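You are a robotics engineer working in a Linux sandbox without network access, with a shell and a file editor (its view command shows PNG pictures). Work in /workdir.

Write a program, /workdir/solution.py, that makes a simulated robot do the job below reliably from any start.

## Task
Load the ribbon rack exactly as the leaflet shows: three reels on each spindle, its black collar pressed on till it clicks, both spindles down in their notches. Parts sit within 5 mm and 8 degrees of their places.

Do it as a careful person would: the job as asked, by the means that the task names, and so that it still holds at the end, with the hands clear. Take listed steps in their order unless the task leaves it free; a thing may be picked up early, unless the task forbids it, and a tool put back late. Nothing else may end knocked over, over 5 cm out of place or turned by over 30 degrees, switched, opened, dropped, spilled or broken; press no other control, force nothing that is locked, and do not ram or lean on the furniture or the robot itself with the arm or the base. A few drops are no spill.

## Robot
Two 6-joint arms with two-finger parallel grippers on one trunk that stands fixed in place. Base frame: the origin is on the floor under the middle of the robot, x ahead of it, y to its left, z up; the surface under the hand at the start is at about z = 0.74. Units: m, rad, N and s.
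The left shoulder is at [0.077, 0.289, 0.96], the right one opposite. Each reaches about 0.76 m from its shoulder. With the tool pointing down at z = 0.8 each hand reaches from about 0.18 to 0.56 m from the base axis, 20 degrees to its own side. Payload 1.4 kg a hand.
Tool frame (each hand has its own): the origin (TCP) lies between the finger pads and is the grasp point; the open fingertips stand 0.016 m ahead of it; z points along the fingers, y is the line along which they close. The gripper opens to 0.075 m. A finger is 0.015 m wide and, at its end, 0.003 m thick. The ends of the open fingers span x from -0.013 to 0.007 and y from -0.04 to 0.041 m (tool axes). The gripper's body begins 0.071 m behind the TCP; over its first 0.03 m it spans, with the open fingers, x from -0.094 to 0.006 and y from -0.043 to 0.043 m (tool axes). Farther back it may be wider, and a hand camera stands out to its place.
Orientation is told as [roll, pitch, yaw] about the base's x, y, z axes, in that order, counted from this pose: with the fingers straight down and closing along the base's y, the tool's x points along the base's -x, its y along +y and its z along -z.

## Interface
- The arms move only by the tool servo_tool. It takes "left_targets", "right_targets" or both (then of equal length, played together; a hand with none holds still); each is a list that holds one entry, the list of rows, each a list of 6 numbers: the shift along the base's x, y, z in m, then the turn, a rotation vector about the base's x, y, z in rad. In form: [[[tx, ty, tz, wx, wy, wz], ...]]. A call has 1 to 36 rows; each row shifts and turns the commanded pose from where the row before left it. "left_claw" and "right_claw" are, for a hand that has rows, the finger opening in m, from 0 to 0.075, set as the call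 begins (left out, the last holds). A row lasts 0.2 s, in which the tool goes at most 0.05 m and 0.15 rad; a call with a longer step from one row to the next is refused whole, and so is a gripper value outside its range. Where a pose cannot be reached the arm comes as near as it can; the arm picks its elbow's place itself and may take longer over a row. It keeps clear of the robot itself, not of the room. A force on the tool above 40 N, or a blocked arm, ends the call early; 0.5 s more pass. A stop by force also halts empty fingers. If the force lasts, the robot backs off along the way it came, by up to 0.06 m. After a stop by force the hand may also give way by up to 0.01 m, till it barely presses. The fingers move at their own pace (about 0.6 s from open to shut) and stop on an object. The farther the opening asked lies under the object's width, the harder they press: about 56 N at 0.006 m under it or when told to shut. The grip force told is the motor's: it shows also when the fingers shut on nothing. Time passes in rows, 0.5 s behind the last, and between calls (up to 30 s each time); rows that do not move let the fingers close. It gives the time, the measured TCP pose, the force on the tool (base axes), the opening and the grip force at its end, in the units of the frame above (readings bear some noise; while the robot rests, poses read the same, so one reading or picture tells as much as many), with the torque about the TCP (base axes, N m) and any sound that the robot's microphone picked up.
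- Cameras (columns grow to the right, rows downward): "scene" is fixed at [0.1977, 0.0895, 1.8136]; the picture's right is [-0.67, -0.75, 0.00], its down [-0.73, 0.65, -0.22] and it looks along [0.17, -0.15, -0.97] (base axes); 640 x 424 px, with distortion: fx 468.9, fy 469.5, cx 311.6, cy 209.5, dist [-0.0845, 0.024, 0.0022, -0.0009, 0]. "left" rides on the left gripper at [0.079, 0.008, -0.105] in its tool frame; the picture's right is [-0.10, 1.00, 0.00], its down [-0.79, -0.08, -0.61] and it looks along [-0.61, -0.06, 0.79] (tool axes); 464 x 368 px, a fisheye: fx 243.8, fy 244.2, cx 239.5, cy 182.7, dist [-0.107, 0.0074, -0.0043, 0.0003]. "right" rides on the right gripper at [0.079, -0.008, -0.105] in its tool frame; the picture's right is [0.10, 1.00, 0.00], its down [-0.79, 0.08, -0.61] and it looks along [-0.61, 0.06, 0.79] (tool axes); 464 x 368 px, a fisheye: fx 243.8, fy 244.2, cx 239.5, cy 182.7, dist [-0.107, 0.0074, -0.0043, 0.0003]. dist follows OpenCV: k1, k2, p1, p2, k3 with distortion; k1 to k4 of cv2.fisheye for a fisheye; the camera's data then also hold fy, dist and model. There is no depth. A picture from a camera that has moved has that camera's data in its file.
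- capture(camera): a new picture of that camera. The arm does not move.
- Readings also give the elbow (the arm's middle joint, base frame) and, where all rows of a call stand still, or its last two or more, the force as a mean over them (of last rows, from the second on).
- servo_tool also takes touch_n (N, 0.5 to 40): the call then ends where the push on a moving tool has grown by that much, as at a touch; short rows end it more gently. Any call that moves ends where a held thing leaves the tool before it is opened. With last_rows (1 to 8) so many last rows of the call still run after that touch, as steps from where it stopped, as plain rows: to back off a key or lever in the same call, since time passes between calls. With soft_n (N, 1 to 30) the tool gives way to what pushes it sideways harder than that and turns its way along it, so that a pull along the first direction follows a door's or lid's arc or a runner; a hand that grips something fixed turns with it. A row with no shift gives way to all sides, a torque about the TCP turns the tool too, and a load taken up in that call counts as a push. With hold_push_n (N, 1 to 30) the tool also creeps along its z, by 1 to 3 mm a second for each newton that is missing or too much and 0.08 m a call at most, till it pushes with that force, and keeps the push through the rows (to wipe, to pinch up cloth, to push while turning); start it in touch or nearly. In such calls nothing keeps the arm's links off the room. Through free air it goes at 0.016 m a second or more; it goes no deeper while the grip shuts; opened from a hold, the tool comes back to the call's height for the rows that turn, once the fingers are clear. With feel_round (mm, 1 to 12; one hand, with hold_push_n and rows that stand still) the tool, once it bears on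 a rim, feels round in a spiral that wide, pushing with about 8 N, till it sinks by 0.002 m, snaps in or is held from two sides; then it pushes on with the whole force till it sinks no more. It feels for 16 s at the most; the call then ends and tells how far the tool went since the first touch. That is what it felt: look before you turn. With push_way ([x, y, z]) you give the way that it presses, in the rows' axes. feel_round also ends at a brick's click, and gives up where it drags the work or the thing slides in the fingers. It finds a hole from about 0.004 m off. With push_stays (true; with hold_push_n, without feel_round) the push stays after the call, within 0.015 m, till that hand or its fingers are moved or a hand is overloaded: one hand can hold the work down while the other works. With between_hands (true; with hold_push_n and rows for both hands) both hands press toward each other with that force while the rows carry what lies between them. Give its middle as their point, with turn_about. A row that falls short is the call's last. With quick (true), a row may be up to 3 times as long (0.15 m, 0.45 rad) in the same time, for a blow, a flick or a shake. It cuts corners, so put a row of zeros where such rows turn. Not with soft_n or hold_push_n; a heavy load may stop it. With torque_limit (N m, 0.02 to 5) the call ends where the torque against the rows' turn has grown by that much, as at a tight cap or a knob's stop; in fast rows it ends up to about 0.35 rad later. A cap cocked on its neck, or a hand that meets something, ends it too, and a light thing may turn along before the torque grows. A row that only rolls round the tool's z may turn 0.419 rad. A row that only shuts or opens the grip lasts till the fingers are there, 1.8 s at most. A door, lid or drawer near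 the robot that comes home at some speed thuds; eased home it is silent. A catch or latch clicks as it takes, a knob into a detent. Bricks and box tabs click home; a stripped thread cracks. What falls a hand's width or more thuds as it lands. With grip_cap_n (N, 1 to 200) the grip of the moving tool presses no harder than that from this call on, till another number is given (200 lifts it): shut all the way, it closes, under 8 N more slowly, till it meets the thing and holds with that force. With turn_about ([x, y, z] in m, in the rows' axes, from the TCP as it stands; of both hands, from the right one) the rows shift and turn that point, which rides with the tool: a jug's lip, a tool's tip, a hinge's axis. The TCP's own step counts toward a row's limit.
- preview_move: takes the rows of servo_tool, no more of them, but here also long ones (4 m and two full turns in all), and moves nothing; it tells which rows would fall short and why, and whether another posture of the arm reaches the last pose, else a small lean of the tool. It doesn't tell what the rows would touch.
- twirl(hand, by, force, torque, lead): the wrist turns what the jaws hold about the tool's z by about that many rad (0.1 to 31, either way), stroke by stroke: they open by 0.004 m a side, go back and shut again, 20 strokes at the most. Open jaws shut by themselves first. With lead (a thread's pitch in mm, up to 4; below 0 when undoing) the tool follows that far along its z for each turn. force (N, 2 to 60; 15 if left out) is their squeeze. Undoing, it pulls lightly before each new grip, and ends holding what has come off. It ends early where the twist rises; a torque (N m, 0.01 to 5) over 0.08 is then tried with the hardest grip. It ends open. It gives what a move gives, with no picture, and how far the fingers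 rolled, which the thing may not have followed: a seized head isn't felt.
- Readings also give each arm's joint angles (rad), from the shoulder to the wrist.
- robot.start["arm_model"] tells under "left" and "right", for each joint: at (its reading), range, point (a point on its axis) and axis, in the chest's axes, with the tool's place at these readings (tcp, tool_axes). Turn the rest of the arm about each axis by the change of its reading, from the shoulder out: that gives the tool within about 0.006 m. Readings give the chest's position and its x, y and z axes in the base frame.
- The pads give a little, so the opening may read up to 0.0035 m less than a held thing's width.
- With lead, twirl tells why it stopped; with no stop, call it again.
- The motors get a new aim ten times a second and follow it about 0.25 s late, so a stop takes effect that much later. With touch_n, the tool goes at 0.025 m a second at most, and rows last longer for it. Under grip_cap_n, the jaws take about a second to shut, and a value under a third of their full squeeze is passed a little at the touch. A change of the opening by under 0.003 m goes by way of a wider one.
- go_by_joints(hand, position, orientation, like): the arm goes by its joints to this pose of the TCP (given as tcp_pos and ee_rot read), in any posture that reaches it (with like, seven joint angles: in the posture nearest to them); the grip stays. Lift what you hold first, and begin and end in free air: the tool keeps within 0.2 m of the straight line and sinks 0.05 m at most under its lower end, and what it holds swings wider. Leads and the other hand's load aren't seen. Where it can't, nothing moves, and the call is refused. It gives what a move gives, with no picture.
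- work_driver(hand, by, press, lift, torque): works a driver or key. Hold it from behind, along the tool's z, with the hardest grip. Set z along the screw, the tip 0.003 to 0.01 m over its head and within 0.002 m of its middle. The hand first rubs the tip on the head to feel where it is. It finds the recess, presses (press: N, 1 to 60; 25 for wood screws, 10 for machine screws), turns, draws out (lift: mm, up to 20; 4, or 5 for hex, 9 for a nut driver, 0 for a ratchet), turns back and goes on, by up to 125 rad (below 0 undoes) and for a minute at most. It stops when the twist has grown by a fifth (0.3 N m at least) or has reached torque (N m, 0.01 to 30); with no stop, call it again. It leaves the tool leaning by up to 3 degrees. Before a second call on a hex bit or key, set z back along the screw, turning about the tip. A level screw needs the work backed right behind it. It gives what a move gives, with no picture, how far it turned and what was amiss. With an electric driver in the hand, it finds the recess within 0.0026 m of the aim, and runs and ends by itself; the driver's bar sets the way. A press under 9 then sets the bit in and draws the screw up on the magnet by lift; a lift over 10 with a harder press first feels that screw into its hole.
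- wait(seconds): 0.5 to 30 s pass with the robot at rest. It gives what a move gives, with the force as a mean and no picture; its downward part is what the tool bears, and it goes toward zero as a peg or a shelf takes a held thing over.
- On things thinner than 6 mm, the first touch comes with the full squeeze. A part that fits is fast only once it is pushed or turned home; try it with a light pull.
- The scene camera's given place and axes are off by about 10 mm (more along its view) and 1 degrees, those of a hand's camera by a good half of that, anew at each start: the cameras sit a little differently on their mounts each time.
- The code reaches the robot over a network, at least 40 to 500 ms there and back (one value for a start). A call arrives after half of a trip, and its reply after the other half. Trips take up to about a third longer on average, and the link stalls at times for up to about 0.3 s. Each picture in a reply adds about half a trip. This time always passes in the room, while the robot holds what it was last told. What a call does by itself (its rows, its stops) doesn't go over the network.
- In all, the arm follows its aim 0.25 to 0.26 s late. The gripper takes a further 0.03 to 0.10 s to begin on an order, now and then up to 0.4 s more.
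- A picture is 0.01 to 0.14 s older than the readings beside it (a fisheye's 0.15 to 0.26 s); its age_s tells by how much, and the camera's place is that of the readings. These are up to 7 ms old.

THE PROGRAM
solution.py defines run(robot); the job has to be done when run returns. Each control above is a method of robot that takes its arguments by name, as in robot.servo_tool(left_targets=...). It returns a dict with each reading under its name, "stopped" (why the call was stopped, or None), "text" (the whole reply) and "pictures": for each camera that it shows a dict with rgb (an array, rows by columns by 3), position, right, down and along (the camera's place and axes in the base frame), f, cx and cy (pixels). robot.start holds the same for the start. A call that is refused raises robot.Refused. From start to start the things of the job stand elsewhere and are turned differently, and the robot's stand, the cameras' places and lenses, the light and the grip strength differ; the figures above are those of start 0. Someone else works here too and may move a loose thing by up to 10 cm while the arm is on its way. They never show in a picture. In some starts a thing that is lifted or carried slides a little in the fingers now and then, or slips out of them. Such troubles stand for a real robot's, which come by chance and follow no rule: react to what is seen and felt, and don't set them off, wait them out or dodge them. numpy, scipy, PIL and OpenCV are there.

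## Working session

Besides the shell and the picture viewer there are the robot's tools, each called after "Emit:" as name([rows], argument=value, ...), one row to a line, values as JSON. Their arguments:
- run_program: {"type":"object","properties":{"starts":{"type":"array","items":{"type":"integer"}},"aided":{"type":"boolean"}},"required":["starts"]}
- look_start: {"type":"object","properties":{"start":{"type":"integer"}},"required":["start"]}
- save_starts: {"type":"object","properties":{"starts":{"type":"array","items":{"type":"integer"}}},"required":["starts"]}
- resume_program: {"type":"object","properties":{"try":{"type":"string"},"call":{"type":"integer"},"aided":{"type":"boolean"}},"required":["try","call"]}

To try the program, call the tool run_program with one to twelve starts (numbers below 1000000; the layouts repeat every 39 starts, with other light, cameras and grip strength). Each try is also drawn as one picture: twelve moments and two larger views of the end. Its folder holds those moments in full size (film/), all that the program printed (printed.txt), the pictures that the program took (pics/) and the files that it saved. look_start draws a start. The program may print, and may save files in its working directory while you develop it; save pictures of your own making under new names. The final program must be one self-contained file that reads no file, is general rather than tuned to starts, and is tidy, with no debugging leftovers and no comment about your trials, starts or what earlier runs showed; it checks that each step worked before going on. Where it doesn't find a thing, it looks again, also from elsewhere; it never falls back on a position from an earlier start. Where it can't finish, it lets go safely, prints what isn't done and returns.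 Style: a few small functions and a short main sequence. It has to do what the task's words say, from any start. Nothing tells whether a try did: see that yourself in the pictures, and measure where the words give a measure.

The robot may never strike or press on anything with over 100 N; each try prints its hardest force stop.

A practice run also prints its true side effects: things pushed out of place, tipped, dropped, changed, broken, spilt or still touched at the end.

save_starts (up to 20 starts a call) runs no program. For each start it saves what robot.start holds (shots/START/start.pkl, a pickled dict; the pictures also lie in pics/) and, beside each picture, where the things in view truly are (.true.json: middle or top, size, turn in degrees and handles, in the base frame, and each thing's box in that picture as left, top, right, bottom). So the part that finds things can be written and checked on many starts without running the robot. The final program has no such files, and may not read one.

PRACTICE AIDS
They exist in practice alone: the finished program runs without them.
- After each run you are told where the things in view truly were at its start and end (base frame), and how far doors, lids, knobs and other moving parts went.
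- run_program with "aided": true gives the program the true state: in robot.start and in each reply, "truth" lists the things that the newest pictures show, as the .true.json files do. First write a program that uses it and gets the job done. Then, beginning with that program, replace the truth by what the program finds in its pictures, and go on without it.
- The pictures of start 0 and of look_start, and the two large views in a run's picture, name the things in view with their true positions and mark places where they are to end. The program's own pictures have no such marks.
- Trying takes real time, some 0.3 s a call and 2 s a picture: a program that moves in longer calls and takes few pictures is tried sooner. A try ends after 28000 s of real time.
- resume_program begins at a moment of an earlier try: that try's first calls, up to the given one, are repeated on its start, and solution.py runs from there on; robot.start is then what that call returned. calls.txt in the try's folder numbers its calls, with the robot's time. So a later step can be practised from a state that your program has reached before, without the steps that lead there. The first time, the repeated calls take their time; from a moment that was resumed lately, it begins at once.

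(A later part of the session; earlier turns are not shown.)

```bash
cd /workdir && cat src/09* src/05*
```

```text
# ---------------------------------------------------------------- planning moves

# How a kind of part is gripped: the point between the pads that meets its axis, the heights
# on that axis (best first), the hand's leans from it, the opening before and on it, the force,
# and how far it has to be lifted straight up.
Style = namedtuple('Style', 'pad heights leans opening width force rise')
STYLES = {'reel': Style((-0.001, 0, 0.015), (0.005, 0.009, 0.013), range(-40, 51, 5), WIDE_OPEN, 0.052, 45, 0),
          'collar': Style((-0.001, 0, 0.015), (0.0045, 0.007), range(-60, 61, 5), 0.05, 0.0305, 200, 0),
          'spindle': Style((-0.001, 0, 0.01), (0.07, 0.048, 0.008), range(-130, 131, 5), 0.04, 0.009, 35, 0.04),
          'loaded': Style((-0.006, 0, 0.002), (0.064, 0.074), range(-120, 121, 5), 0.068, 0.051, 45, 0.04)}
# Where a part is to go: its pose at rest, and heights over that: where the hand lets go,
# and where the part may catch on its way down. Then the spindle that it goes on; or, for a
# spindle that serves as a hook, the part that it is to tow and the shifts along its track.
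Berth = namedtuple('Berth', 'rest drop rims host towed track', defaults=(0, (), None, None, np.zeros((1, 3))))
Move = namedtuple('Move', 'cost arm part grip berth')
PIN_FLOOR, SHOULDER, TIP = 0.0015, 0.0986, 0.1285                # heights of a spindle in a socket
THREADING_LEANS = range(-10, 21, 5)              # at which the camera sees a bore well
REACH = 0.67                                     # from a shoulder, to grip what lies on the table
AWKWARD, HOPELESS = 3, 30                        # costs: worth a detour, and beyond any move


def style_of(part):
    return STYLES['loaded' if part.load else part.kind]


def socket_berth(socket):
    return Berth(pose(socket + PIN_FLOOR * Z), rims=(SOCKET_TOP - PIN_FLOOR,))


def spindle_berth(socket, spindle, part):
    """The place of the next part on a spindle that stands in the socket."""
    seat = PIN_FLOOR + spindle.seat(len(spindle.load))
    if part.kind == 'collar':
        return Berth(pose(socket + seat * Z), 0.007, (TIP - seat,), spindle)
    return Berth(pose(socket + seat * Z), max(0.052 - seat, 0.002), (TIP - seat, SHOULDER - seat), spindle)


def notch_berth(notch):
    """The place in the rack, allowing for how far a spindle slides out of its reels when lifted."""
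    return Berth(pose(notch + 0.0625 * Y, np.pi / 2 * X), rims=(0.029, 0.017))


def hook_berth(cell, part):
    """If the part is out of reach: the place of a spindle, aslant with its pin over the part's bore."""
    place = part.pose[:3, 3] * [1, 1, 0]
    inward = min((arm.shoulder - place for arm in cell.arms), key=norm)
    if norm(inward) < REACH or part.pose[2, 2] < 0.8:
        return None
    pulls = ring(36)[:, None] * np.arange(0.015, 0.16, 0.015)[:, None]
    room = np.minimum.accumulate(distances(place + pulls + 0.01 * Z, cell.furniture), 1)
    costs = norm(inward - pulls) + 4 * np.maximum(part.footing + 0.015 - room, 0) + 0.3 * norm(pulls)
    way, length = np.unravel_index(costs.argmin(), costs.shape)
    rest = pose(apply(part.pose, (part.height + 0.006) * Z), np.cross(Z, unit(inward)) * 35 * DEG)
    return Berth(rest, towed=part, track=pulls[way, :length + 1])


def hover_height(berth):
    return max(berth.rims, default=0.01) + 0.025


def standoff(tools, distance):
    """Poses up and back from these, from which an open hand comes in."""
    return pose(distance * unit(Z - tools[..., :3, 2])) @ tools


def stance_costs(arm, part, tools, rise, host=None):
    """How awkward each of these poses of the tool is, to take or leave the part at."""
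    shape, tools = tools.shape[:-2], tools.reshape(-1, 4, 4)
    costs, style = np.full(len(tools), np.inf), style_of(part)
    good = np.flatnonzero((tools[:, 2, 2] < -0.3) & (leeway(joint_angles(arm.side, arm.cell.board @ tools)) > 0))
    if len(good):
        tools = tools[good]
        joints = arm.solve(np.array([tools, standoff(tools, 0.025), standoff(tools, 0.055), pose(rise * Z) @ tools]))
        slack = leeway(joints).min(0)
        below = GROUND + (host.solids(host.pose) if host else [])
        around = arm.cell.solids(without=[part, host])
        gap = np.r_[arm.gaps(np.vstack(joints[:3]), around, style.opening),
                    arm.gaps(np.vstack(joints[::3]), around, style.width)].reshape(5, -1).min(0)
        floor = arm.gaps(joints[0], below, style.opening)
        spare = np.min([slack / 0.1, gap / 0.004, (floor + 0.001) / 0.002], 0)
        costs[good] = np.where(spare > 0.25, 6 * (spare < 1), np.inf) + arm.unease(joints[1]) \
            + 4 * np.maximum(1 - gap / 0.02, 0) ** 2 + 2 * np.maximum(1 - slack / 0.35, 0) ** 2 \
            + 0.15 * abs(joints[0, :, 5]) + 0.5 * (1 + tools[:, 2, 2])
    return costs.reshape(shape)


def leaving_costs(arm, part, grips, berth):
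    """The same for leaving the part in the berth, with these poses of the tool in its frame."""
    return np.max([stance_costs(arm, part, tool @ grips, hover_height(berth) - berth.drop, berth.host)
                   for tool in pose(berth.track[::3] + berth.drop * Z) @ berth.rest], 0)


def grip_choices(part, berth, stride=2):
    """Poses of the tool in the part's frame, in rows that differ in yaw only; and each row's cost."""
    style = style_of(part)
    choices = mesh(style.heights, np.array(THREADING_LEANS if berth.host else style.leans)[::stride] * DEG)
    grips = pose(choices[:, :1] * Z, -choices[:, 1:] * Y) @ DOWN @ pose(-np.array(style.pad))
    balls = gripper_balls(style.width + 0.008)
    clear = (distances(apply(grips, balls[:, :3]), part.solids(np.eye(4))) - balls[:, 3]).min(1) > 0.002
    costs = np.minimum((15 if berth.host else 2) * (choices[:, 1] - 10 * DEG) ** 2, 1) + 2 * (choices[:, 1] > 35 * DEG) * len(berth.rims)
    costs = 0.5 * (choices[:, :1] == style.heights).argmax(1) + costs * (not part.load)
    return YAWS[::stride] @ grips[clear, None], costs[clear]


def plan(cell, part, berth, stride=2):
    """The best way for one hand to take the part to the berth; sought more finely if it is awkward."""
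    best, others = Move(np.inf, None, part, None, berth), cell.solids([part, berth.host], fixed=False)
    if distances(part.balls(berth.rest)[:, :3], others).min() < 0.002:
        return best
    grips, costs = grip_choices(part, berth, stride)
    for arm in cell.arms:
        taking = stance_costs(arm, part, part.pose @ grips, style_of(part).rise)
        rows = np.flatnonzero(np.isfinite(taking).any(1))
        if len(rows):
            totals = taking[rows].min(1) + leaving_costs(arm, part, grips[rows], berth).min(1) + costs[rows]
            if totals.min() < best.cost:
                row = rows[totals.argmin()]
                best = Move(totals.min(), arm, part, grips[row, taking[row].argmin()], berth)
    return plan(cell, part, berth, 1) if stride > 1 and AWKWARD < best.cost else best


def ways_to_lie(part, in_hand):
    """Poses in which the part can be let go of on the mat, about the origin; at a pinch, as it is."""
    as_it_is = pose(-part.middle(part.pose) * [1, 1, 0] - part.balls(part.pose)[:, 2].min() * Z) @ part.pose
    if part.kind == 'spindle':
        return [*YAWS[::6] @ pose(-part.height / 2 * X) @ part.on_its_side()] + [as_it_is] * in_hand
    return [np.eye(4)] + [as_it_is] * bool(angle(part.pose[:3, 2], Z) > 0.15)


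def free_spots(cell, part, in_hand=False):
    """Berths to set the part aside in, the best first: free sockets, or roomy places on the mat.

    Of these, those that both hands reach come first, then some near the part.
    """
    solids, size = cell.solids(without=[part]), max(0.04, 0.4 * part.height)
    if part.kind == 'spindle':
        yield from (socket_berth(socket) for socket in SOCKETS if distances(socket + 0.06 * Z, solids) > 0.02)
    places = mesh(np.linspace(-1, 1, 16) * (MAT[0] - 0.75 * size), np.linspace(-1, 1, 41) * (MAT[1] - size), [0])
    room = np.min([distances(places + height * Z, solids) for height in (0.008, 0.07)], 0)
    room = np.minimum(room, np.min([norm(places - socket) for socket in SOCKETS], 0) - 0.045)
    shared = np.max([norm(places - arm.shoulder) for arm in cell.arms], 0)
    penalty = np.where(room < size, np.inf, 4 * np.maximum(1.5 * size - room, 0))
    for costs in [shared] * 6 + [norm(places - 0.7 * part.pose[:3, 3])] * 3:
        if np.isfinite(penalty).any():
            place = places[(costs + penalty).argmin()]
            penalty[norm(places - place) < 0.07] = np.inf
            yield from (Berth(pose(place) @ way) for way in ways_to_lie(part, in_hand))


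@contextmanager
def supposing(thing, **facts):
    """Think of a thing as being otherwise for a while."""
    true = {name: getattr(thing, name) for name in facts}
    vars(thing).update(facts)
    yield
    vars(thing).update(true)


def detour(cell, other, cost_after, least):
    """The move that sets a part aside, if that and the cost after it stay under the least so far."""
    best = None
    for spot in free_spots(cell, other):
        first = plan(cell, other, spot)
        if first.cost + 1.5 < least:
            with supposing(other, pose=spot.rest):
                total = first.cost + 1.5 + cost_after()
            if total < least:
                best, least = first._replace(cost=total), total
        if best and least < AWKWARD + 1.5:
            break
    return best


def next_move(cell, part, berth):
    """The move to the berth, or a better one before it: of the part, or of what is in its way."""
    def cost():
        return min(plan(cell, part, berth).cost, HOPELESS + 20 * norm(part.pose[:3, 3] - berth.rest[:3, 3]))

    best, ends = plan(cell, part, berth), np.array([part.middle(part.pose), berth.rest[:3, 3]])
    if best.cost > AWKWARD:
        best = detour(cell, part, cost, min(best.cost, HOPELESS + 20 * norm(ends[1] - ends[0]))) or best
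    for other in cell.loose:
        if best.cost > AWKWARD + 1.5 and other is not part and other.pose is not None \
                and norm(ends - other.middle(other.pose)).min() < 0.08 + 1.5 * other.height:
            with supposing(other, pose=None):
                helps = plan(cell, part, berth).cost + 1.5 < best.cost
            best = helps and detour(cell, other, lambda: plan(cell, part, berth).cost, best.cost) or best
    if not np.isfinite(best.cost):
        part.pose, part.guesses = None, [part.pose]
        raise Setback(f'no hand gets the {part.name} part to its place')
    return best


def full_spindle(berth):
    """A spindle as it will be in the berth when it is filled."""
    spindle = Part('spindle')
    spindle.pose, spindle.load = berth.rest, [Part(name) for name in RECIPE[0]]
    return spindle


def socket_cost(cell, socket, notch):
    """How awkward it is to fill a spindle in this socket and lay it in the notch."""
    spindle, reel = full_spindle(socket_berth(socket)), Part('red')
    with supposing(cell, loose=[]):
        laying = min(plan(cell, spindle, notch_berth(notch)).cost, 3 * AWKWARD)
        spindle.load = []
        berth = spindle_berth(socket, spindle, reel)
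        grips, costs = grip_choices(reel, berth)
        return laying + 4 * min((leaving_costs(arm, reel, grips, berth).min(1) + costs).min() for arm in cell.arms)


def towing_move(cell):
    """A move toward hooking a part that is out of reach, or None if there is no such part."""
    spindles = [part for part in cell.loose if part.kind == 'spindle']
    for part in cell.loose:
        berth = part not in spindles and hook_berth(cell, part)
        if berth:
            for other in cell.loose:
                def hindrance():
                    room = distances(part.middle(part.pose) + berth.track, other.solids(other.pose)).min()
                    return HOPELESS * (room < part.footing + 0.01)

                move = other is not part and hindrance() and detour(cell, other, hindrance, HOPELESS)
                if move:
                    return move
            return next_move(cell, min(spindles, key=lambda spindle: plan(cell, spindle, berth).cost), berth)
    return None


def clearing_move(cell, socket, notch):
    """A move that sets aside a part which a full spindle in the socket or notch would hem in, or None."""
    standing, lying = full_spindle(socket_berth(socket)), full_spindle(notch_berth(notch))
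    for part in cell.loose:
        def cost_later():
            with supposing(cell, spindles=cell.spindles + [standing] + [lying] * (len(cell.spindles) == 0)):
                return plan(cell, part, Berth(pose(socket + TIP * Z), host=standing)).cost

        place = part.pose[:3, 3]
        if part.kind != 'spindle' and (norm(place - socket) < 0.12 or abs(place[1]) < 0.09):
            cost = cost_later()
            move = cost > AWKWARD and detour(cell, part, cost_later, cost)
            if move:
                return move
    return None


# ---------------------------------------------------------------- the parts

# Each shape is a pile of cylinders (low, high, radius) on the part's z axis.
SHAPES = {'spindle': [(0, 0.0193, 0.004), (0.0193, 0.0289, 0.0158), (0.0289, 0.0971, 0.005), (0.0971, 0.127, 0.004)],
          'reel': [(0, 0.022, 0.0269)],
          'collar': [(0, 0.0115, 0.01585)]}
RIBBON = 0.0011, 0.0209, 0.02435                 # what is wound between a reel's two flanges
SOLIDS = {kind: [cylinder(*piece) for piece in shape] for kind, shape in SHAPES.items()}
CORES = dict(SOLIDS, reel=[cylinder(*RIBBON), cylinder(0, RIBBON[0], 0.0269), cylinder(RIBBON[1], 0.0218, 0.0269)])
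# Colours against the mat's, in logarithms: red over green, blue over green, brightness.
TINTS = {'red': (1.18, 0.08, -0.6), 'white': (0.07, -0.06, 0.4), 'green': (-0.65, -0.42, -0.6),
         'blue': (-0.33, 0.5, -0.4), 'yellow': (0.26, -1.08, -0.1), 'pink': (0.52, 0.19, 0.1),
         'collar': (0.06, 0, -0.95), 'spindle': (0.3, -0.39, -0.45)}


def flank_marks(low, high, radius, eye, cue=ANY_CHANGE):
    """The two straight outlines of a cylinder."""
    turns = np.arctan2(eye[1], eye[0]) + np.arccos(min(radius / norm(eye[:2]), 1)) * np.array([-1, 1])
    return [line_marks(out * radius + low * Z, out * radius + high * Z, out, cue, 0.0025)
            for out in np.c_[np.cos(turns), np.sin(turns), [0, 0]]]


def reel_marks(name, eye):
    """A reel shows where ribbon and flanges meet, and the bore and label on its nearer face."""
    red, blue, _ = np.subtract(TINTS['white'], TINTS[name])
    paler = unit(np.array([red, 0, blue]) - (red + blue) / 3)
    marks, rim = flank_marks(*RIBBON, eye, paler), SHAPES['reel'][0][2]
    for level, outward in zip(RIBBON, (-1, 1)):
        beyond = (eye[2] - level) * outward
        border = circle_marks(level, rim, -paler) if beyond > 0 else circle_marks(level, RIBBON[2], paler)
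        facing = border[:, 2] @ eye > rim
        marks.append(border[facing])
        face = level + 0.0009 * outward
        if beyond > 0.2 * norm(eye[:2]):
            rings = [(0.0054, BRIGHTER), (0.009, -paler - BRIGHTER / 2), (0.0243, paler + BRIGHTER / 2)]
            marks += [circle_marks(face, *ring) for ring in rings[:1 if name == 'white' else 3]]
        if name == 'white':
            marks.append(circle_marks(face if beyond > 0 else level, rim, ANY_CHANGE)[facing != (beyond > 0)])
    return marks


def outline_marks(part, eye):
    """The edges that a part may show to an eye, both in the part's frame."""
    if part.kind == 'reel':
        return np.vstack(reel_marks(part.name, eye))
    marks = []
    for low, high, radius in SHAPES[part.kind]:
        marks += flank_marks(low, high, radius, eye)
        marks += [circle_marks(height, radius, ANY_CHANGE) for height in (low, high)]
        marks += [circle_marks(height, 0.0041, BRIGHTER) for height in (low, high) if part.kind == 'collar']
    return np.vstack(marks)


class Part:
    """A spindle, reel or collar. A spindle carries its load along."""

    def __init__(self, name):
        self.name, self.pose, self.load = name, None, []
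        self.guesses = []                        # poses to try first when it has to be sought
        self.kind = name if name in SHAPES else 'reel'
        self.height = SHAPES[self.kind][-1][1]
        self.footing = 0 if name == 'spindle' else SHAPES[self.kind][0][2]   # the radius that it lies on

    def middle(self, frame):
        return apply(frame, self.height / 2 * Z)

    def seat(self, index):
        """The height on a spindle of the foot of this part of its load."""
        return SHAPES['spindle'][1][1] + 0.0005 + index * SHAPES['reel'][0][1] + 0.0015 * (index == 3)

    def on_its_side(self):
        """The pose in which it lies along x: on its rim, or a bare spindle on its flange and tip."""
        if self.kind == 'spindle' and not self.load:
            return pose(0.0184 * Z, 96.7 * DEG * Y)
        return pose((self.load or [self])[0].footing * Z, 90 * DEG * Y)

    def pieces(self, frame):
        """The part and all that is on it, each with its pose."""
        return [(self, frame)] + [(part, frame @ pose(self.seat(k) * Z)) for k, part in enumerate(self.load)]

    def solids(self, frame, shapes=SOLIDS):
        return [solid for part, place in self.pieces(frame) for solid in placed(place, shapes[part.kind])]

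    def marks(self, view, frame, solids):
        marks = np.vstack([placed_marks(place, outline_marks(part, apply(inverse(place), view.eye)))
                           for part, place in self.pieces(frame)])
        return marks[view.sees(marks[:, 0], solids + self.solids(frame, CORES))]

    def measure(self, views, solids, guess, shift, tilt, axes=np.eye(4), reaches=(8, 4, 2)):
        """Fit the part to the pictures, from a guess that may be off by such shifts and tilts.

        Gives its pose and the share of its edges that fit; loosely, for a load has play.
        """
        about, spread = axes.copy(), np.r_[np.broadcast_to(shift, 3), np.broadcast_to(tilt, 3)]
        about[:3, 3] = self.middle(guess)
        frame, hits, total = fit(views, lambda view, frame: self.marks(view, frame, solids),
                                 guess, about, spread, reaches, 1.5 if self.load else 0.8)
        return frame, hits / max(total, 60)

    def balls(self, frame):
        """Balls (x, y, z, radius) that stand for the part."""
        points = [apply(place, ring(12) * radius + height * Z)
                  for part, place in self.pieces(frame) for low, high, radius in SHAPES[part.kind]
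                  for height in np.linspace(low, high, 2 + int((high - low) / 0.03))]
        return np.pad(np.vstack(points), ((0, 0), (0, 1)))
```

```bash
cd /workdir && cat dev/log.py dev/ed.py dev/build.py dev/sum.py dev/tr.py
```

```text
# ---- dev only: logging wrapper
import sys,time; sys.path.insert(0,'/workdir/dev')
from rec import recorded
np.set_printoptions(precision=1,suppress=True,linewidth=220)
U=np.repeat([1e3,1/DEG],3); G=globals(); D={}
LOGF=open('log.txt','w'); _print=print
def print(*a): say('PRINT',*a)
def say(*a):
    c=D.get('cell'); _print('%4d %5.0fs'%(len(D['robot'].calls),c.state['time'] if c else 0),*a,flush=True,file=LOGF)
def wrap(owner,name):
    def deco(f):
        old=owner[name] if isinstance(owner,dict) else getattr(owner,name)
        new=lambda *a,**k: f(old,*a,**k)
        owner.__setitem__(name,new) if isinstance(owner,dict) else setattr(owner,name,new)
    return deco
def desc(m): return '%s by %s cost %.1f lean %.0f from %s to %s'%(m.part.name,m.arm.name,m.cost,np.arctan2(-m.grip[2,0],-m.grip[2,2])/DEG,m.part.pose[:3,3]*1e3,m.berth.rest[:3,3]*1e3)
import copy
def snapshot(c):
    part=lambda p:(p.name,p.pose,[q.name for q in p.load])
    return copy.deepcopy(dict(board=c.board,furniture=c.furniture,loose=[part(p) for p in c.loose],spindles=[part(p) for p in c.spindles],clicks=c.clicks,
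        state={k:v for k,v in c.state.items() if k!='pictures'},arms=[{k:v for k,v in vars(a).items() if k not in('cell','held','portraits')} for a in c.arms]))
@wrap(Cell,'__init__')
def _(f,s,robot):
    D['robot']=robot; f(s,robot); D['cell']=s; say('board',s.board[:3,3]*1e3,np.arctan2(s.board[1,0],s.board[0,0])/DEG)
@wrap(G,'fit')
def _(f,*a):
    r=f(*a); D['fit']=r[1:]; return r
@wrap(G,'localise')
def _(f,*a,**k):
    r=f(*a,**k); D['loc']=D.get('loc','')+('' if r else ' FAIL'); return r
@wrap(G,'match_board')
def _(f,*a,**k):
    r=f(*a,**k); D['loc']=D.get('loc','')+' %d/%d'%r[1:]; return r
@wrap(G,'locate')
def _(f,views,s,guess,*a,**k):
    D['quiet']=[]; r=f(views,s,guess,*a,**k); q=D.pop('quiet')
    if 'finding' not in D:
        say('    loc',s.name,len(s.load),'%.2f'%r[1],np.array(q)*100,'at',r[0][:3,3]*1e3,'moved',(s.middle(r[0])-s.middle(guess))*1e3,'axis',r[0][:3,2]*57.3)
        D['robot'].notes[-1]['parts'].append((s.name,[p.name for p in s.load],r[0]))
    return r
@wrap(G,'best_match')
def _(f,views,s,*a,**k):
    D['finding']=1; r=f(views,s,*a,**k); D.pop('finding')
    if 'surveyed' in D: say('    match',s.name,len(views),None if r is None else (r[:3,3]*1e3,r[:3,2]*57.3))
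    return r
@wrap(Arm,'interpret')
def _(f,s,*a,**k):
    t=s.tool; D['loc']=''; v=f(s,*a,**k); say('  look',s.name[0],D['loc'],step_between(t,s.tool)*U)
    D['robot'].notes.append(dict(call=len(D['robot'].calls),cam=s.name,pose=v.pose,mount=s.mount,parts=[])); return v
@wrap(Part,'measure')
def _(f,s,views,solids,guess,*a,**k):
    r=f(s,views,solids,guess,*a,**k)
    if 'quiet' in D: D['quiet'].append(r[1])
    elif len(views)==1 and 'finding' not in D:
        say('    fit',s.name,len(s.load),'%.2f'%r[1],'at',r[0][:3,3]*1e3,'moved',(s.middle(r[0])-s.middle(guess))*1e3,'axis',r[0][:3,2]*57.3,'turned %.1f'%(angle(r[0][:3,2],guess[:3,2])/DEG))
        D['robot'].notes[-1]['parts'].append((s.name,[p.name for p in s.load],r[0]))
    return r
@wrap(Cell,'survey')
def _(f,s):
    f(s); D['surveyed']=1
    for p in s.loose: say('survey',p.name,None if p.pose is None else (p.middle(p.pose)*1e3,round(angle(p.pose[:3,2],Z)/DEG)))
@wrap(G,'take')
def _(f,c,m):
    D['robot'].snaps[len(D['robot'].calls)]=snapshot(c); say('TAKE',desc(m)); f(c,m); say('  held, opening %.1f force %.0f'%(m.arm.sensor('opening')*1e3,m.arm.sensor('gripper_force')))
@wrap(G,'put')
def _(f,c,arm,b):
    say('PUT',arm.held.name,b.rest[:3,3]*1e3); f(c,arm,b)
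@wrap(G,'pass_rim')
def _(f,arm,rest,rim):
    say('  rim at',(rest[:3,3]+rim*Z)*1e3); n=len(D['robot'].calls); r=f(arm,rest,rim); say('  RIM',arm.held.name,arm.name,'%.0f'%((rest[2,3]+rim)*1e3),r,'calls',len(D['robot'].calls)-n); return r
@wrap(G,'measure_hold')
def _(f,c,arm,v):
    h=arm.hold; D['quiet']=[]; r=f(c,arm,v); q=D.pop('quiet'); p=arm.held; m=pose(p.height/2*Z)
    say('    hold',p.name,r,'%.2f'%q[0],'best %.2f'%max(q),step_between(h@m,arm.hold@m)*U,'foot',p.pose[:3,3]*1e3)
    D['robot'].notes[-1]['parts'].append((p.name,[x.name for x in p.load],p.pose)); return r
@wrap(G,'recover')
def _(f,c):
    D['n']=D.get('n',0)+1; say('RECOVER',D['n'])
    if D['n']>int(open('/workdir/dev/maxset.txt').read()): raise KeyError('dev limit')
    f(c)
@wrap(Cell,'seek')
def _(f,c,p):
    say('SEEK',p.name); f(c,p)
def where(s,tag):
    st=s.cell.state; extra={k:v for k,v in st.items() if not k.startswith(('left','right','chest')) and k not in('stopped','text','time','truth','pictures','stops so far')}
    say('    ',tag,(s.tool@s.hold if s.held else s.tool)[:3,3]*1e3,'lag',s.cell.board[:3,:3].T@(s.aim-s.reading)[:3,3]*1e3,'F',s.sensor('ft_force'),extra or '')
for _n in ('nudge','glide','bear_down','grip','travel'):
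    @wrap(Arm,_n)
    def _(f,s,*a,_n=_n,**k):
        f(s,*a,**k); where(s,_n+' '+s.name[0]+(' %s'%(a[-1]*1e3) if _n=='nudge' else ''))
_run=run
def run(robot):
    try: _run(robot)
    except Exception:
        import traceback; say('CRASH',traceback.format_exc())
    r=robot.capture(camera='scene'); import resource
    say('END','rss',resource.getrusage(0).ru_maxrss//1000,'cpu %.0f'%time.process_time())
run=recorded(run)
def sub(f,a,b):
    f='/workdir/src/'+[x for x in __import__('os').listdir('/workdir/src') if x.startswith(f)][0] if len(f)==2 else f
    s=open(f).read(); assert s.count(a)==1,(f,a,s.count(a)); open(f,'w').write(s.replace(a,b))
def between(f,a,b,new):
    """replace from the start of a up to the start of b (None: the end)"""
    f='/workdir/src/'+[x for x in __import__('os').listdir('/workdir/src') if x.startswith(f)][0] if len(f)==2 else f
    s=open(f).read(); assert s.count(a)==1,(f,a,s.count(a)); i=s.index(a); j=len(s) if b is None else s.index(b,i); open(f,'w').write(s[:i]+new+s[j:])
import glob,sys
src=''.join(open(f).read() for f in sorted(glob.glob('/workdir/src/[0-9]*.py')))
open('/workdir/dev/lib.py','w').write(src)
if len(sys.argv)>1:
    extra='' if sys.argv[1]=='final' else '\n\n'+''.join(open('/workdir/dev/'+a).read() for a in sys.argv[1:])
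    open('/workdir/solution.py','w').write(src.rstrip('\n')+'\n'+extra)
"""sum.py glob : one line a try + its setbacks"""
import sys,glob,re,pickle,numpy as np; sys.path.insert(0,'/workdir/dev')
from lib import *
for p in sorted(x for g in sys.argv[1].split(',') for x in glob.glob('/workdir/runs/'+g)):
    L=open(p+'/log.txt').read().splitlines(); d=pickle.load(open(p+'/rec.pkl','rb')); T=d['calls'][-1][2].get('truth',[]); v=''
    b=[t for r in [d['start']]+[c[2] for c in d['calls']] for t in r.get('truth',[]) if 'board' in t['name']]
    if b:
        B=inverse(pose((*b[0]['centre'][:2],.749),(b[0]['yaw']+90)*DEG*Z)); P=[(t['name'],apply(B,np.array(t['centre']))) for t in T]; bad=[]
        for names,n in zip(RECIPE,NOTCHES):
            for name,y in zip(('spindle',*names),(.0007,.0235,.001,-.0215,-.0395)):
                e=min([norm(x-n-y*Y) for nm,x in P if name in nm]+[9])
                if e>.004: bad.append('%s:%.0f'%(name,e*1e3))
        rk=[norm((x-(.02,0,0))[:2])*1e3 for nm,x in P if 'rack' in nm]
        v=('OK' if not bad else 'BAD '+' '.join(bad))+(' rack moved %.0f'%rk[0] if rk and rk[0]>1.5 else '')
    puts=[]
    for l in L:
        if ' PUT ' in l: puts.append([l.split()[0],l.split()[3][:3],[]])
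        m=re.search(r'RIM (\w+) (\w+) (\d+) False',l)
        if m: puts[-1][2].append(m[2][0]+m[3])
    st=int(p.split('start')[-1]); print('==',p[14:],'layout',st%39,v,'|',L[-1].strip()[:11],'| takes',sum('TAKE' in l for l in L),'| pecks',sum(len(x[2]) for x in puts),*['%s@%s:%dx%s'%(n,c,len(r),r[-1]) for c,n,r in puts if len(r)>2],'| snaps',sum("'snap'" in l for l in L),*[re.search("'heard': '(.*?)'",l)[1]+'@'+l.split()[0] for l in L if "'heard'" in l and "'snap'" not in l])
    seen=set()
    for i,l in enumerate(L):
        if ('PRINT' in l or 'SEEK' in l) and l[11:] not in seen: seen.add(l[11:]); print('  ',l[:150].replace('PRINT Setback: ',''))
        if 'CRASH' in l: print('  ',' / '.join(x.strip() for x in L[i:-1] if x.strip())[-330:])
"""tr.py run name calls... : true places (board frame, mm) of things with that in their name"""
import sys; sys.path.insert(0,'/workdir/dev')
from lib import *
from show import rec
np.set_printoptions(precision=1,suppress=True,linewidth=200)
def true_board(d):
    b=[t for r in [d['start']]+[c[2] for c in d['calls']] for t in r.get('truth',[]) if 'board' in t['name']][0]
    return inverse(pose((*b['centre'][:2],.749),(b['yaw']+90)*DEG*Z))
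if __name__=='__main__':
  d=rec(sys.argv[1]); B=true_board(d)
  for c in map(int,sys.argv[3:]):
    r=d['calls'][c-1][2] if c else d['start']
    print(c,*['%s %s t%s y%s;'%(t['name'].replace('ribbon ','').replace('wooden ','')[:7],(apply(B,np.array(t['centre']))*1e3).round(),t.get('tilt'),t['yaw']) for t in r.get('truth',[]) if any(k in t['name'] for k in sys.argv[2].split(','))])
```

```bash
cd /workdir && cat src/01*; grep -n "^def \|^class \|^[A-Z_, ]* = " src/02* src/03* src/04*; cat dev/dry.py dev/snap.py
```

```text
"""Load the ribbon rack: fill each spindle in a socket of the board, then lay it in its notches.

All places are in the board's frame: origin in the middle of the mat, x away from the
robot, y to the left, z up. Every hand picture is matched to the board, which tells
where that hand truly is; parts are then measured by fitting their outlines.
"""
from collections import namedtuple
from contextlib import contextmanager
from functools import lru_cache
from operator import itemgetter

import cv2
import numpy as np
from scipy.spatial import ConvexHull
from scipy.spatial.transform import Rotation

X, Y, Z = np.eye(3)
DEG = np.pi / 180


class Setback(Exception):
    """A step did not work; the scene has to be looked at afresh."""


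# ---------------------------------------------------------------- poses and solids

def pose(place=(0, 0, 0), turn=(0, 0, 0)):
    """4x4 pose from a place and a rotation vector. Like its kin below, it also takes stacks."""
    place, turn = np.broadcast_arrays(place, turn)
    matrix = np.tile(np.eye(4), turn.shape[:-1] + (1, 1))
    matrix.reshape(-1, 4, 4)[:, :3, :3] = Rotation.from_rotvec(1.0 * turn.reshape(-1, 3)).as_matrix()
    matrix[..., :3, 3] = place
    return matrix


def inverse(frame):
    return np.linalg.inv(frame)


def apply(frame, points):
    result = np.atleast_2d(points) @ frame[..., :3, :3].swapaxes(-1, -2) + frame[..., None, :3, 3]
    return result if np.ndim(points) > 1 else result[..., 0, :]


def moved(frame, step):
    """The frame shifted by step[:3] and turned about its own origin by step[3:]."""
    result = pose(turn=step[..., 3:]) @ frame
    result[..., :3, 3] = frame[..., :3, 3] + step[..., :3]
    return result


def step_between(start, goal):
    """The step that moves start onto goal."""
    turn = Rotation.from_matrix(goal[..., :3, :3] @ start[..., :3, :3].swapaxes(-1, -2))
    return np.concatenate([goal[..., :3, 3] - start[..., :3, 3], turn.as_rotvec()], -1)


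def norm(vectors):
    return np.linalg.norm(vectors, axis=-1)


def unit(vectors):
    return vectors / (norm(vectors)[..., None] + 1e-12)


def angle(a, b):
    return np.arccos(np.clip(unit(a) @ unit(b), -1, 1))


def pointed(frame, axis):
    """The frame turned the shortest way till its z lies along the axis."""
    about = unit(np.cross(frame[:3, 2], axis) + 1e-9 * frame[:3, 0])
    return moved(frame, np.r_[0, 0, 0, about * angle(frame[:3, 2], axis)])


def mesh(*axes):
    return np.stack(np.meshgrid(*axes, indexing='ij'), -1).reshape(-1, len(axes))


def ring(count):
    turn = np.arange(count) * 2 * np.pi / count
    return np.c_[np.cos(turn), np.sin(turn), np.zeros(count)]


def hull(points):
    """A convex solid, as the planes (normal, offset) that bound it."""
    return np.unique(ConvexHull(points).equations.round(6), axis=0)


def cylinder(low, high, radius):
    return hull(np.vstack([ring(16) * radius + low * Z, ring(16) * radius + high * Z]))


def placed(frame, solids):
    back = inverse(frame)
    return [solid @ back for solid in solids]


def distances(points, solids, cap=0.1):
    """How far each point lies outside the nearest solid, up to the cap; negative inside."""
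    x, y, z = flat = np.ascontiguousarray(points.reshape(-1, 3).T, np.float32)
    result = np.full(points.shape[:-1], cap, np.float32)
    least = result.reshape(-1)
    for solid in map(np.float32, solids):
        a, b, c, d = solid[solid[:, 2].argmax()]
        near = np.flatnonzero(a * x + b * y + c * z + d < least)
        for a, b, c, d in solid[np.r_[solid[:, :2].argmax(0), solid[:, :2].argmin(0)]]:
            near = near[a * x[near] + b * y[near] + c * z[near] + d < least[near]]
        least[near] = np.minimum(least[near], (solid[:, :3] @ flat[:, near] + solid[:, 3:]).max(0))
    return result


def hidden(points, eye, solids):
    """Which points have a solid between them and the eye."""
    if not solids or not len(points):
        return np.zeros(len(points), bool)
    planes, firsts = np.vstack(solids), np.cumsum([0] + [len(solid) for solid in solids[:-1]])
    height = (planes[:, :3] @ eye + planes[:, 3] + 0.0003)[:, None]
    rate = planes[:, :3] @ (points - eye).T + 1e-12
    crossing = -height / rate
    enter = np.maximum.reduceat(np.where(rate < 0, crossing, 0), firsts)
    leave = np.minimum.reduceat(np.where(rate > 0, crossing, 1), firsts)
    return (enter < leave).any(0)


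src/02_view.py:4:BRIGHTER, BLUER, ANY_CHANGE = np.ones(3) / 3, np.array([-1., 0, 1]), np.zeros(3)
src/02_view.py:5:BRIGHT_LINE = np.full(3, np.inf)
src/02_view.py:8:class View:
src/02_view.py:49:def sample(image, pixels):
src/02_view.py:57:def edge_marks(points, along, side, cue):
src/02_view.py:62:def line_marks(start, end, side, cue, spacing=0.004):
src/02_view.py:69:def circle_marks(height, radius, cue):
src/02_view.py:75:def placed_marks(frame, marks):
src/02_view.py:82:def find_edges(view, marks, reach):
src/02_view.py:113:def fit(views, marks_in, start, about, spread, reaches, tolerance=0.8):
src/03_board.py:3:MAT, BOARD = np.array([0.1437, 0.3337]), np.array([0.15, 0.34, 0])     # half sizes
src/03_board.py:4:TABLE, MAT_OVER_FLOOR = -0.009, 0.749
src/03_board.py:5:SOCKETS, SOCKET_TOP = (np.array([0, -0.135, 0]), np.array([0, 0.135, 0])), 0.019
src/03_board.py:6:NOTCHES = (np.array([-0.02, 0, 0.0555]), np.array([0.06, 0, 0.0815]))   # the spindles' axes
src/03_board.py:7:RACK_FOOT = (-0.062, 0.102), (-0.062, 0.062), (0, 0.0145)
src/03_board.py:8:POST_FACES = 0.0481, 0.0573
src/03_board.py:11:def post_outline(notch):
src/03_board.py:18:def post_corners():
src/03_board.py:25:def rack_solids():
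src/03_board.py:34:def mat_marks():
src/03_board.py:40:def grid_marks():
src/03_board.py:46:def rack_marks():
src/03_board.py:55:def foot_marks(eye):
src/03_board.py:67:GROUND = [np.array([[0, 0, 1, -TABLE]]), hull(mesh((-0.151, 0.151), (-0.341, 0.341), (-0.1, 0)))]
src/03_board.py:68:RACK, MAT_MARKS, GRID_MARKS, RACK_MARKS = rack_solids(), mat_marks(), grid_marks(), rack_marks()
src/03_board.py:72:MAT_PROBES = [np.vstack([MAT_MARKS[::6, 0] + unit(MAT_MARKS[::6, 2]) * reach, extra]) for reach, extra in (
src/03_board.py:77:def blue_rise(view, probes, frames):
src/03_board.py:85:def search(views, probes, level, best, reach, count):
src/03_board.py:95:def find_board(views):
src/03_board.py:100:def match_board(view, solids, rough):
src/03_board.py:126:def localise(view, solids):
src/04_gripper.py:4:WIDE_OPEN = 0.075
src/04_gripper.py:5:FAR_EDGE = np.array([(4.4, 15), (-4.4, 13.7), (-11.2, 8.8), (-17.7, 1.5), (-33, -16.3),
src/04_gripper.py:7:RIDGE = np.array([(2.6, 14), (3.9, 7.5), (5.5, -0.3), (7, -10), (8.3, -15), (13, -27),
src/04_gripper.py:11:def subdivided(corners, spacing):
src/04_gripper.py:16:def finger_edges(opening, side):
src/04_gripper.py:23:def mask_gripper(view, opening):
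src/04_gripper.py:37:def true_mount(pictures, mount):
src/04_gripper.py:56:def gripper_balls(opening):
"""kinematic dry run with perfect sight"""
import sys; sys.path.insert(0,'/workdir/dev')
from t_plan import *
import lib
class Fake:
    Refused=RuntimeError
    def __init__(s): s.rows=0; s.calls=0; s.minslack=9
    def servo_tool(s,**k):
        c=s.cell; st=dict(c.state); st['stopped']=None; st['text']=''; s.calls+=1
        for a in c.arms:
            if a.name+'_targets' in k:
                rows=np.array(k[a.name+'_targets'][0]); assert len(rows)<=36
                if norm(rows[:,:3]).max()>.05 or norm(rows[:,3:]).max()>.15: raise RuntimeError('row too long %s %s'%(norm(rows[:,:3]).max(),norm(rows[:,3:]).max()))
                T=a.reading
                for r in rows:
                    T=moved(T,r); s.minslack=min(s.minslack,leeway(joint_angles(a.side,T)))
                s.rows+=len(rows)
                st[a.name+'_tcp_pos']=T[:3,3]; st[a.name+'_ee_rot']=Rotation.from_matrix((T@inverse(DOWN))[:3,:3]).as_euler('xyz')
                if a.name+'_claw' in k: st[a.name+'_opening']=k[a.name+'_claw'] or s.width
        return st
def dry(s):
    r=Fake(); c=r.cell=truth_cell(s,r); out=[]; t=time.time()
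    lib.Cell.__new__=lambda cls,*a: c
    lib.Cell.__init__=lambda *a: None
    lib.Cell.survey=lambda c: out.append('views %d'%sum(len(c.inspect(p)) for p in OUTLOOKS))
    lib.Cell.confirm=lambda *a: None
    lib.locate=lambda v,p,g,*a: (g,1)
    lib.Arm.look=lambda *a,**k: None
    lib.measure_hold=lambda *a: True
    lib.Cell.recognise=lambda c,v,p: p.guesses[0]
    lib.Part.measure=lambda p,v,so,g,*a,**k: (g,1)
    def bd(a,f): c.clicks+=1
    lib.Arm.bear_down=bd
    def tk(cell,m): r.width=style_of(m.part).width; out.append(desc(m)); take(cell,m)
    lib.take=tk
    seen=[]
    def pr(x):
        if x not in seen: seen.append(x); out.append('**'+x)
    lib.print=pr
    lib.run(r)
    print(s,' '.join(out),'| calls %d sim %.0fs slack %.2f cpu %.0fs'%(r.calls,r.rows*.2+r.calls*.7,r.minslack,time.time()-t),flush=True)
    lib.Cell.__new__=lambda cls,*a: object.__new__(cls)
for s in eval(sys.argv[1]):
    if os.path.exists('/workdir/shots/%d/views.pkl'%s): dry(s)
"""snap_cell(run,call): the Cell as it was at the last TAKE at or before this call"""
import sys; sys.path.insert(0,'/workdir/dev')
import lib
from lib import *
from show import rec
from t_plan import desc
np.set_printoptions(precision=2,suppress=True,linewidth=200)
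def snap_cell(run,call):
    d=rec(run); k=max(c for c in d['snaps'] if c<=call); s=d['snaps'][k]
    c=Cell.__new__(Cell); c.robot=None; c.state=s['state']; c.board=s['board']; c.furniture=s['furniture']; c.clicks=s['clicks']; c.busy=None
    def mk(n,f,l):
        p=Part(n); p.pose=f; p.load=[Part(x) for x in l]; return p
    c.loose=[mk(*p) for p in s['loose']]; c.spindles=[mk(*p) for p in s['spindles']]; c.arms=[]
    for a in s['arms']:
        arm=Arm.__new__(Arm); vars(arm).update(a); arm.cell=c; arm.held=None; arm.portraits=[]; c.arms.append(arm)
    return c
```

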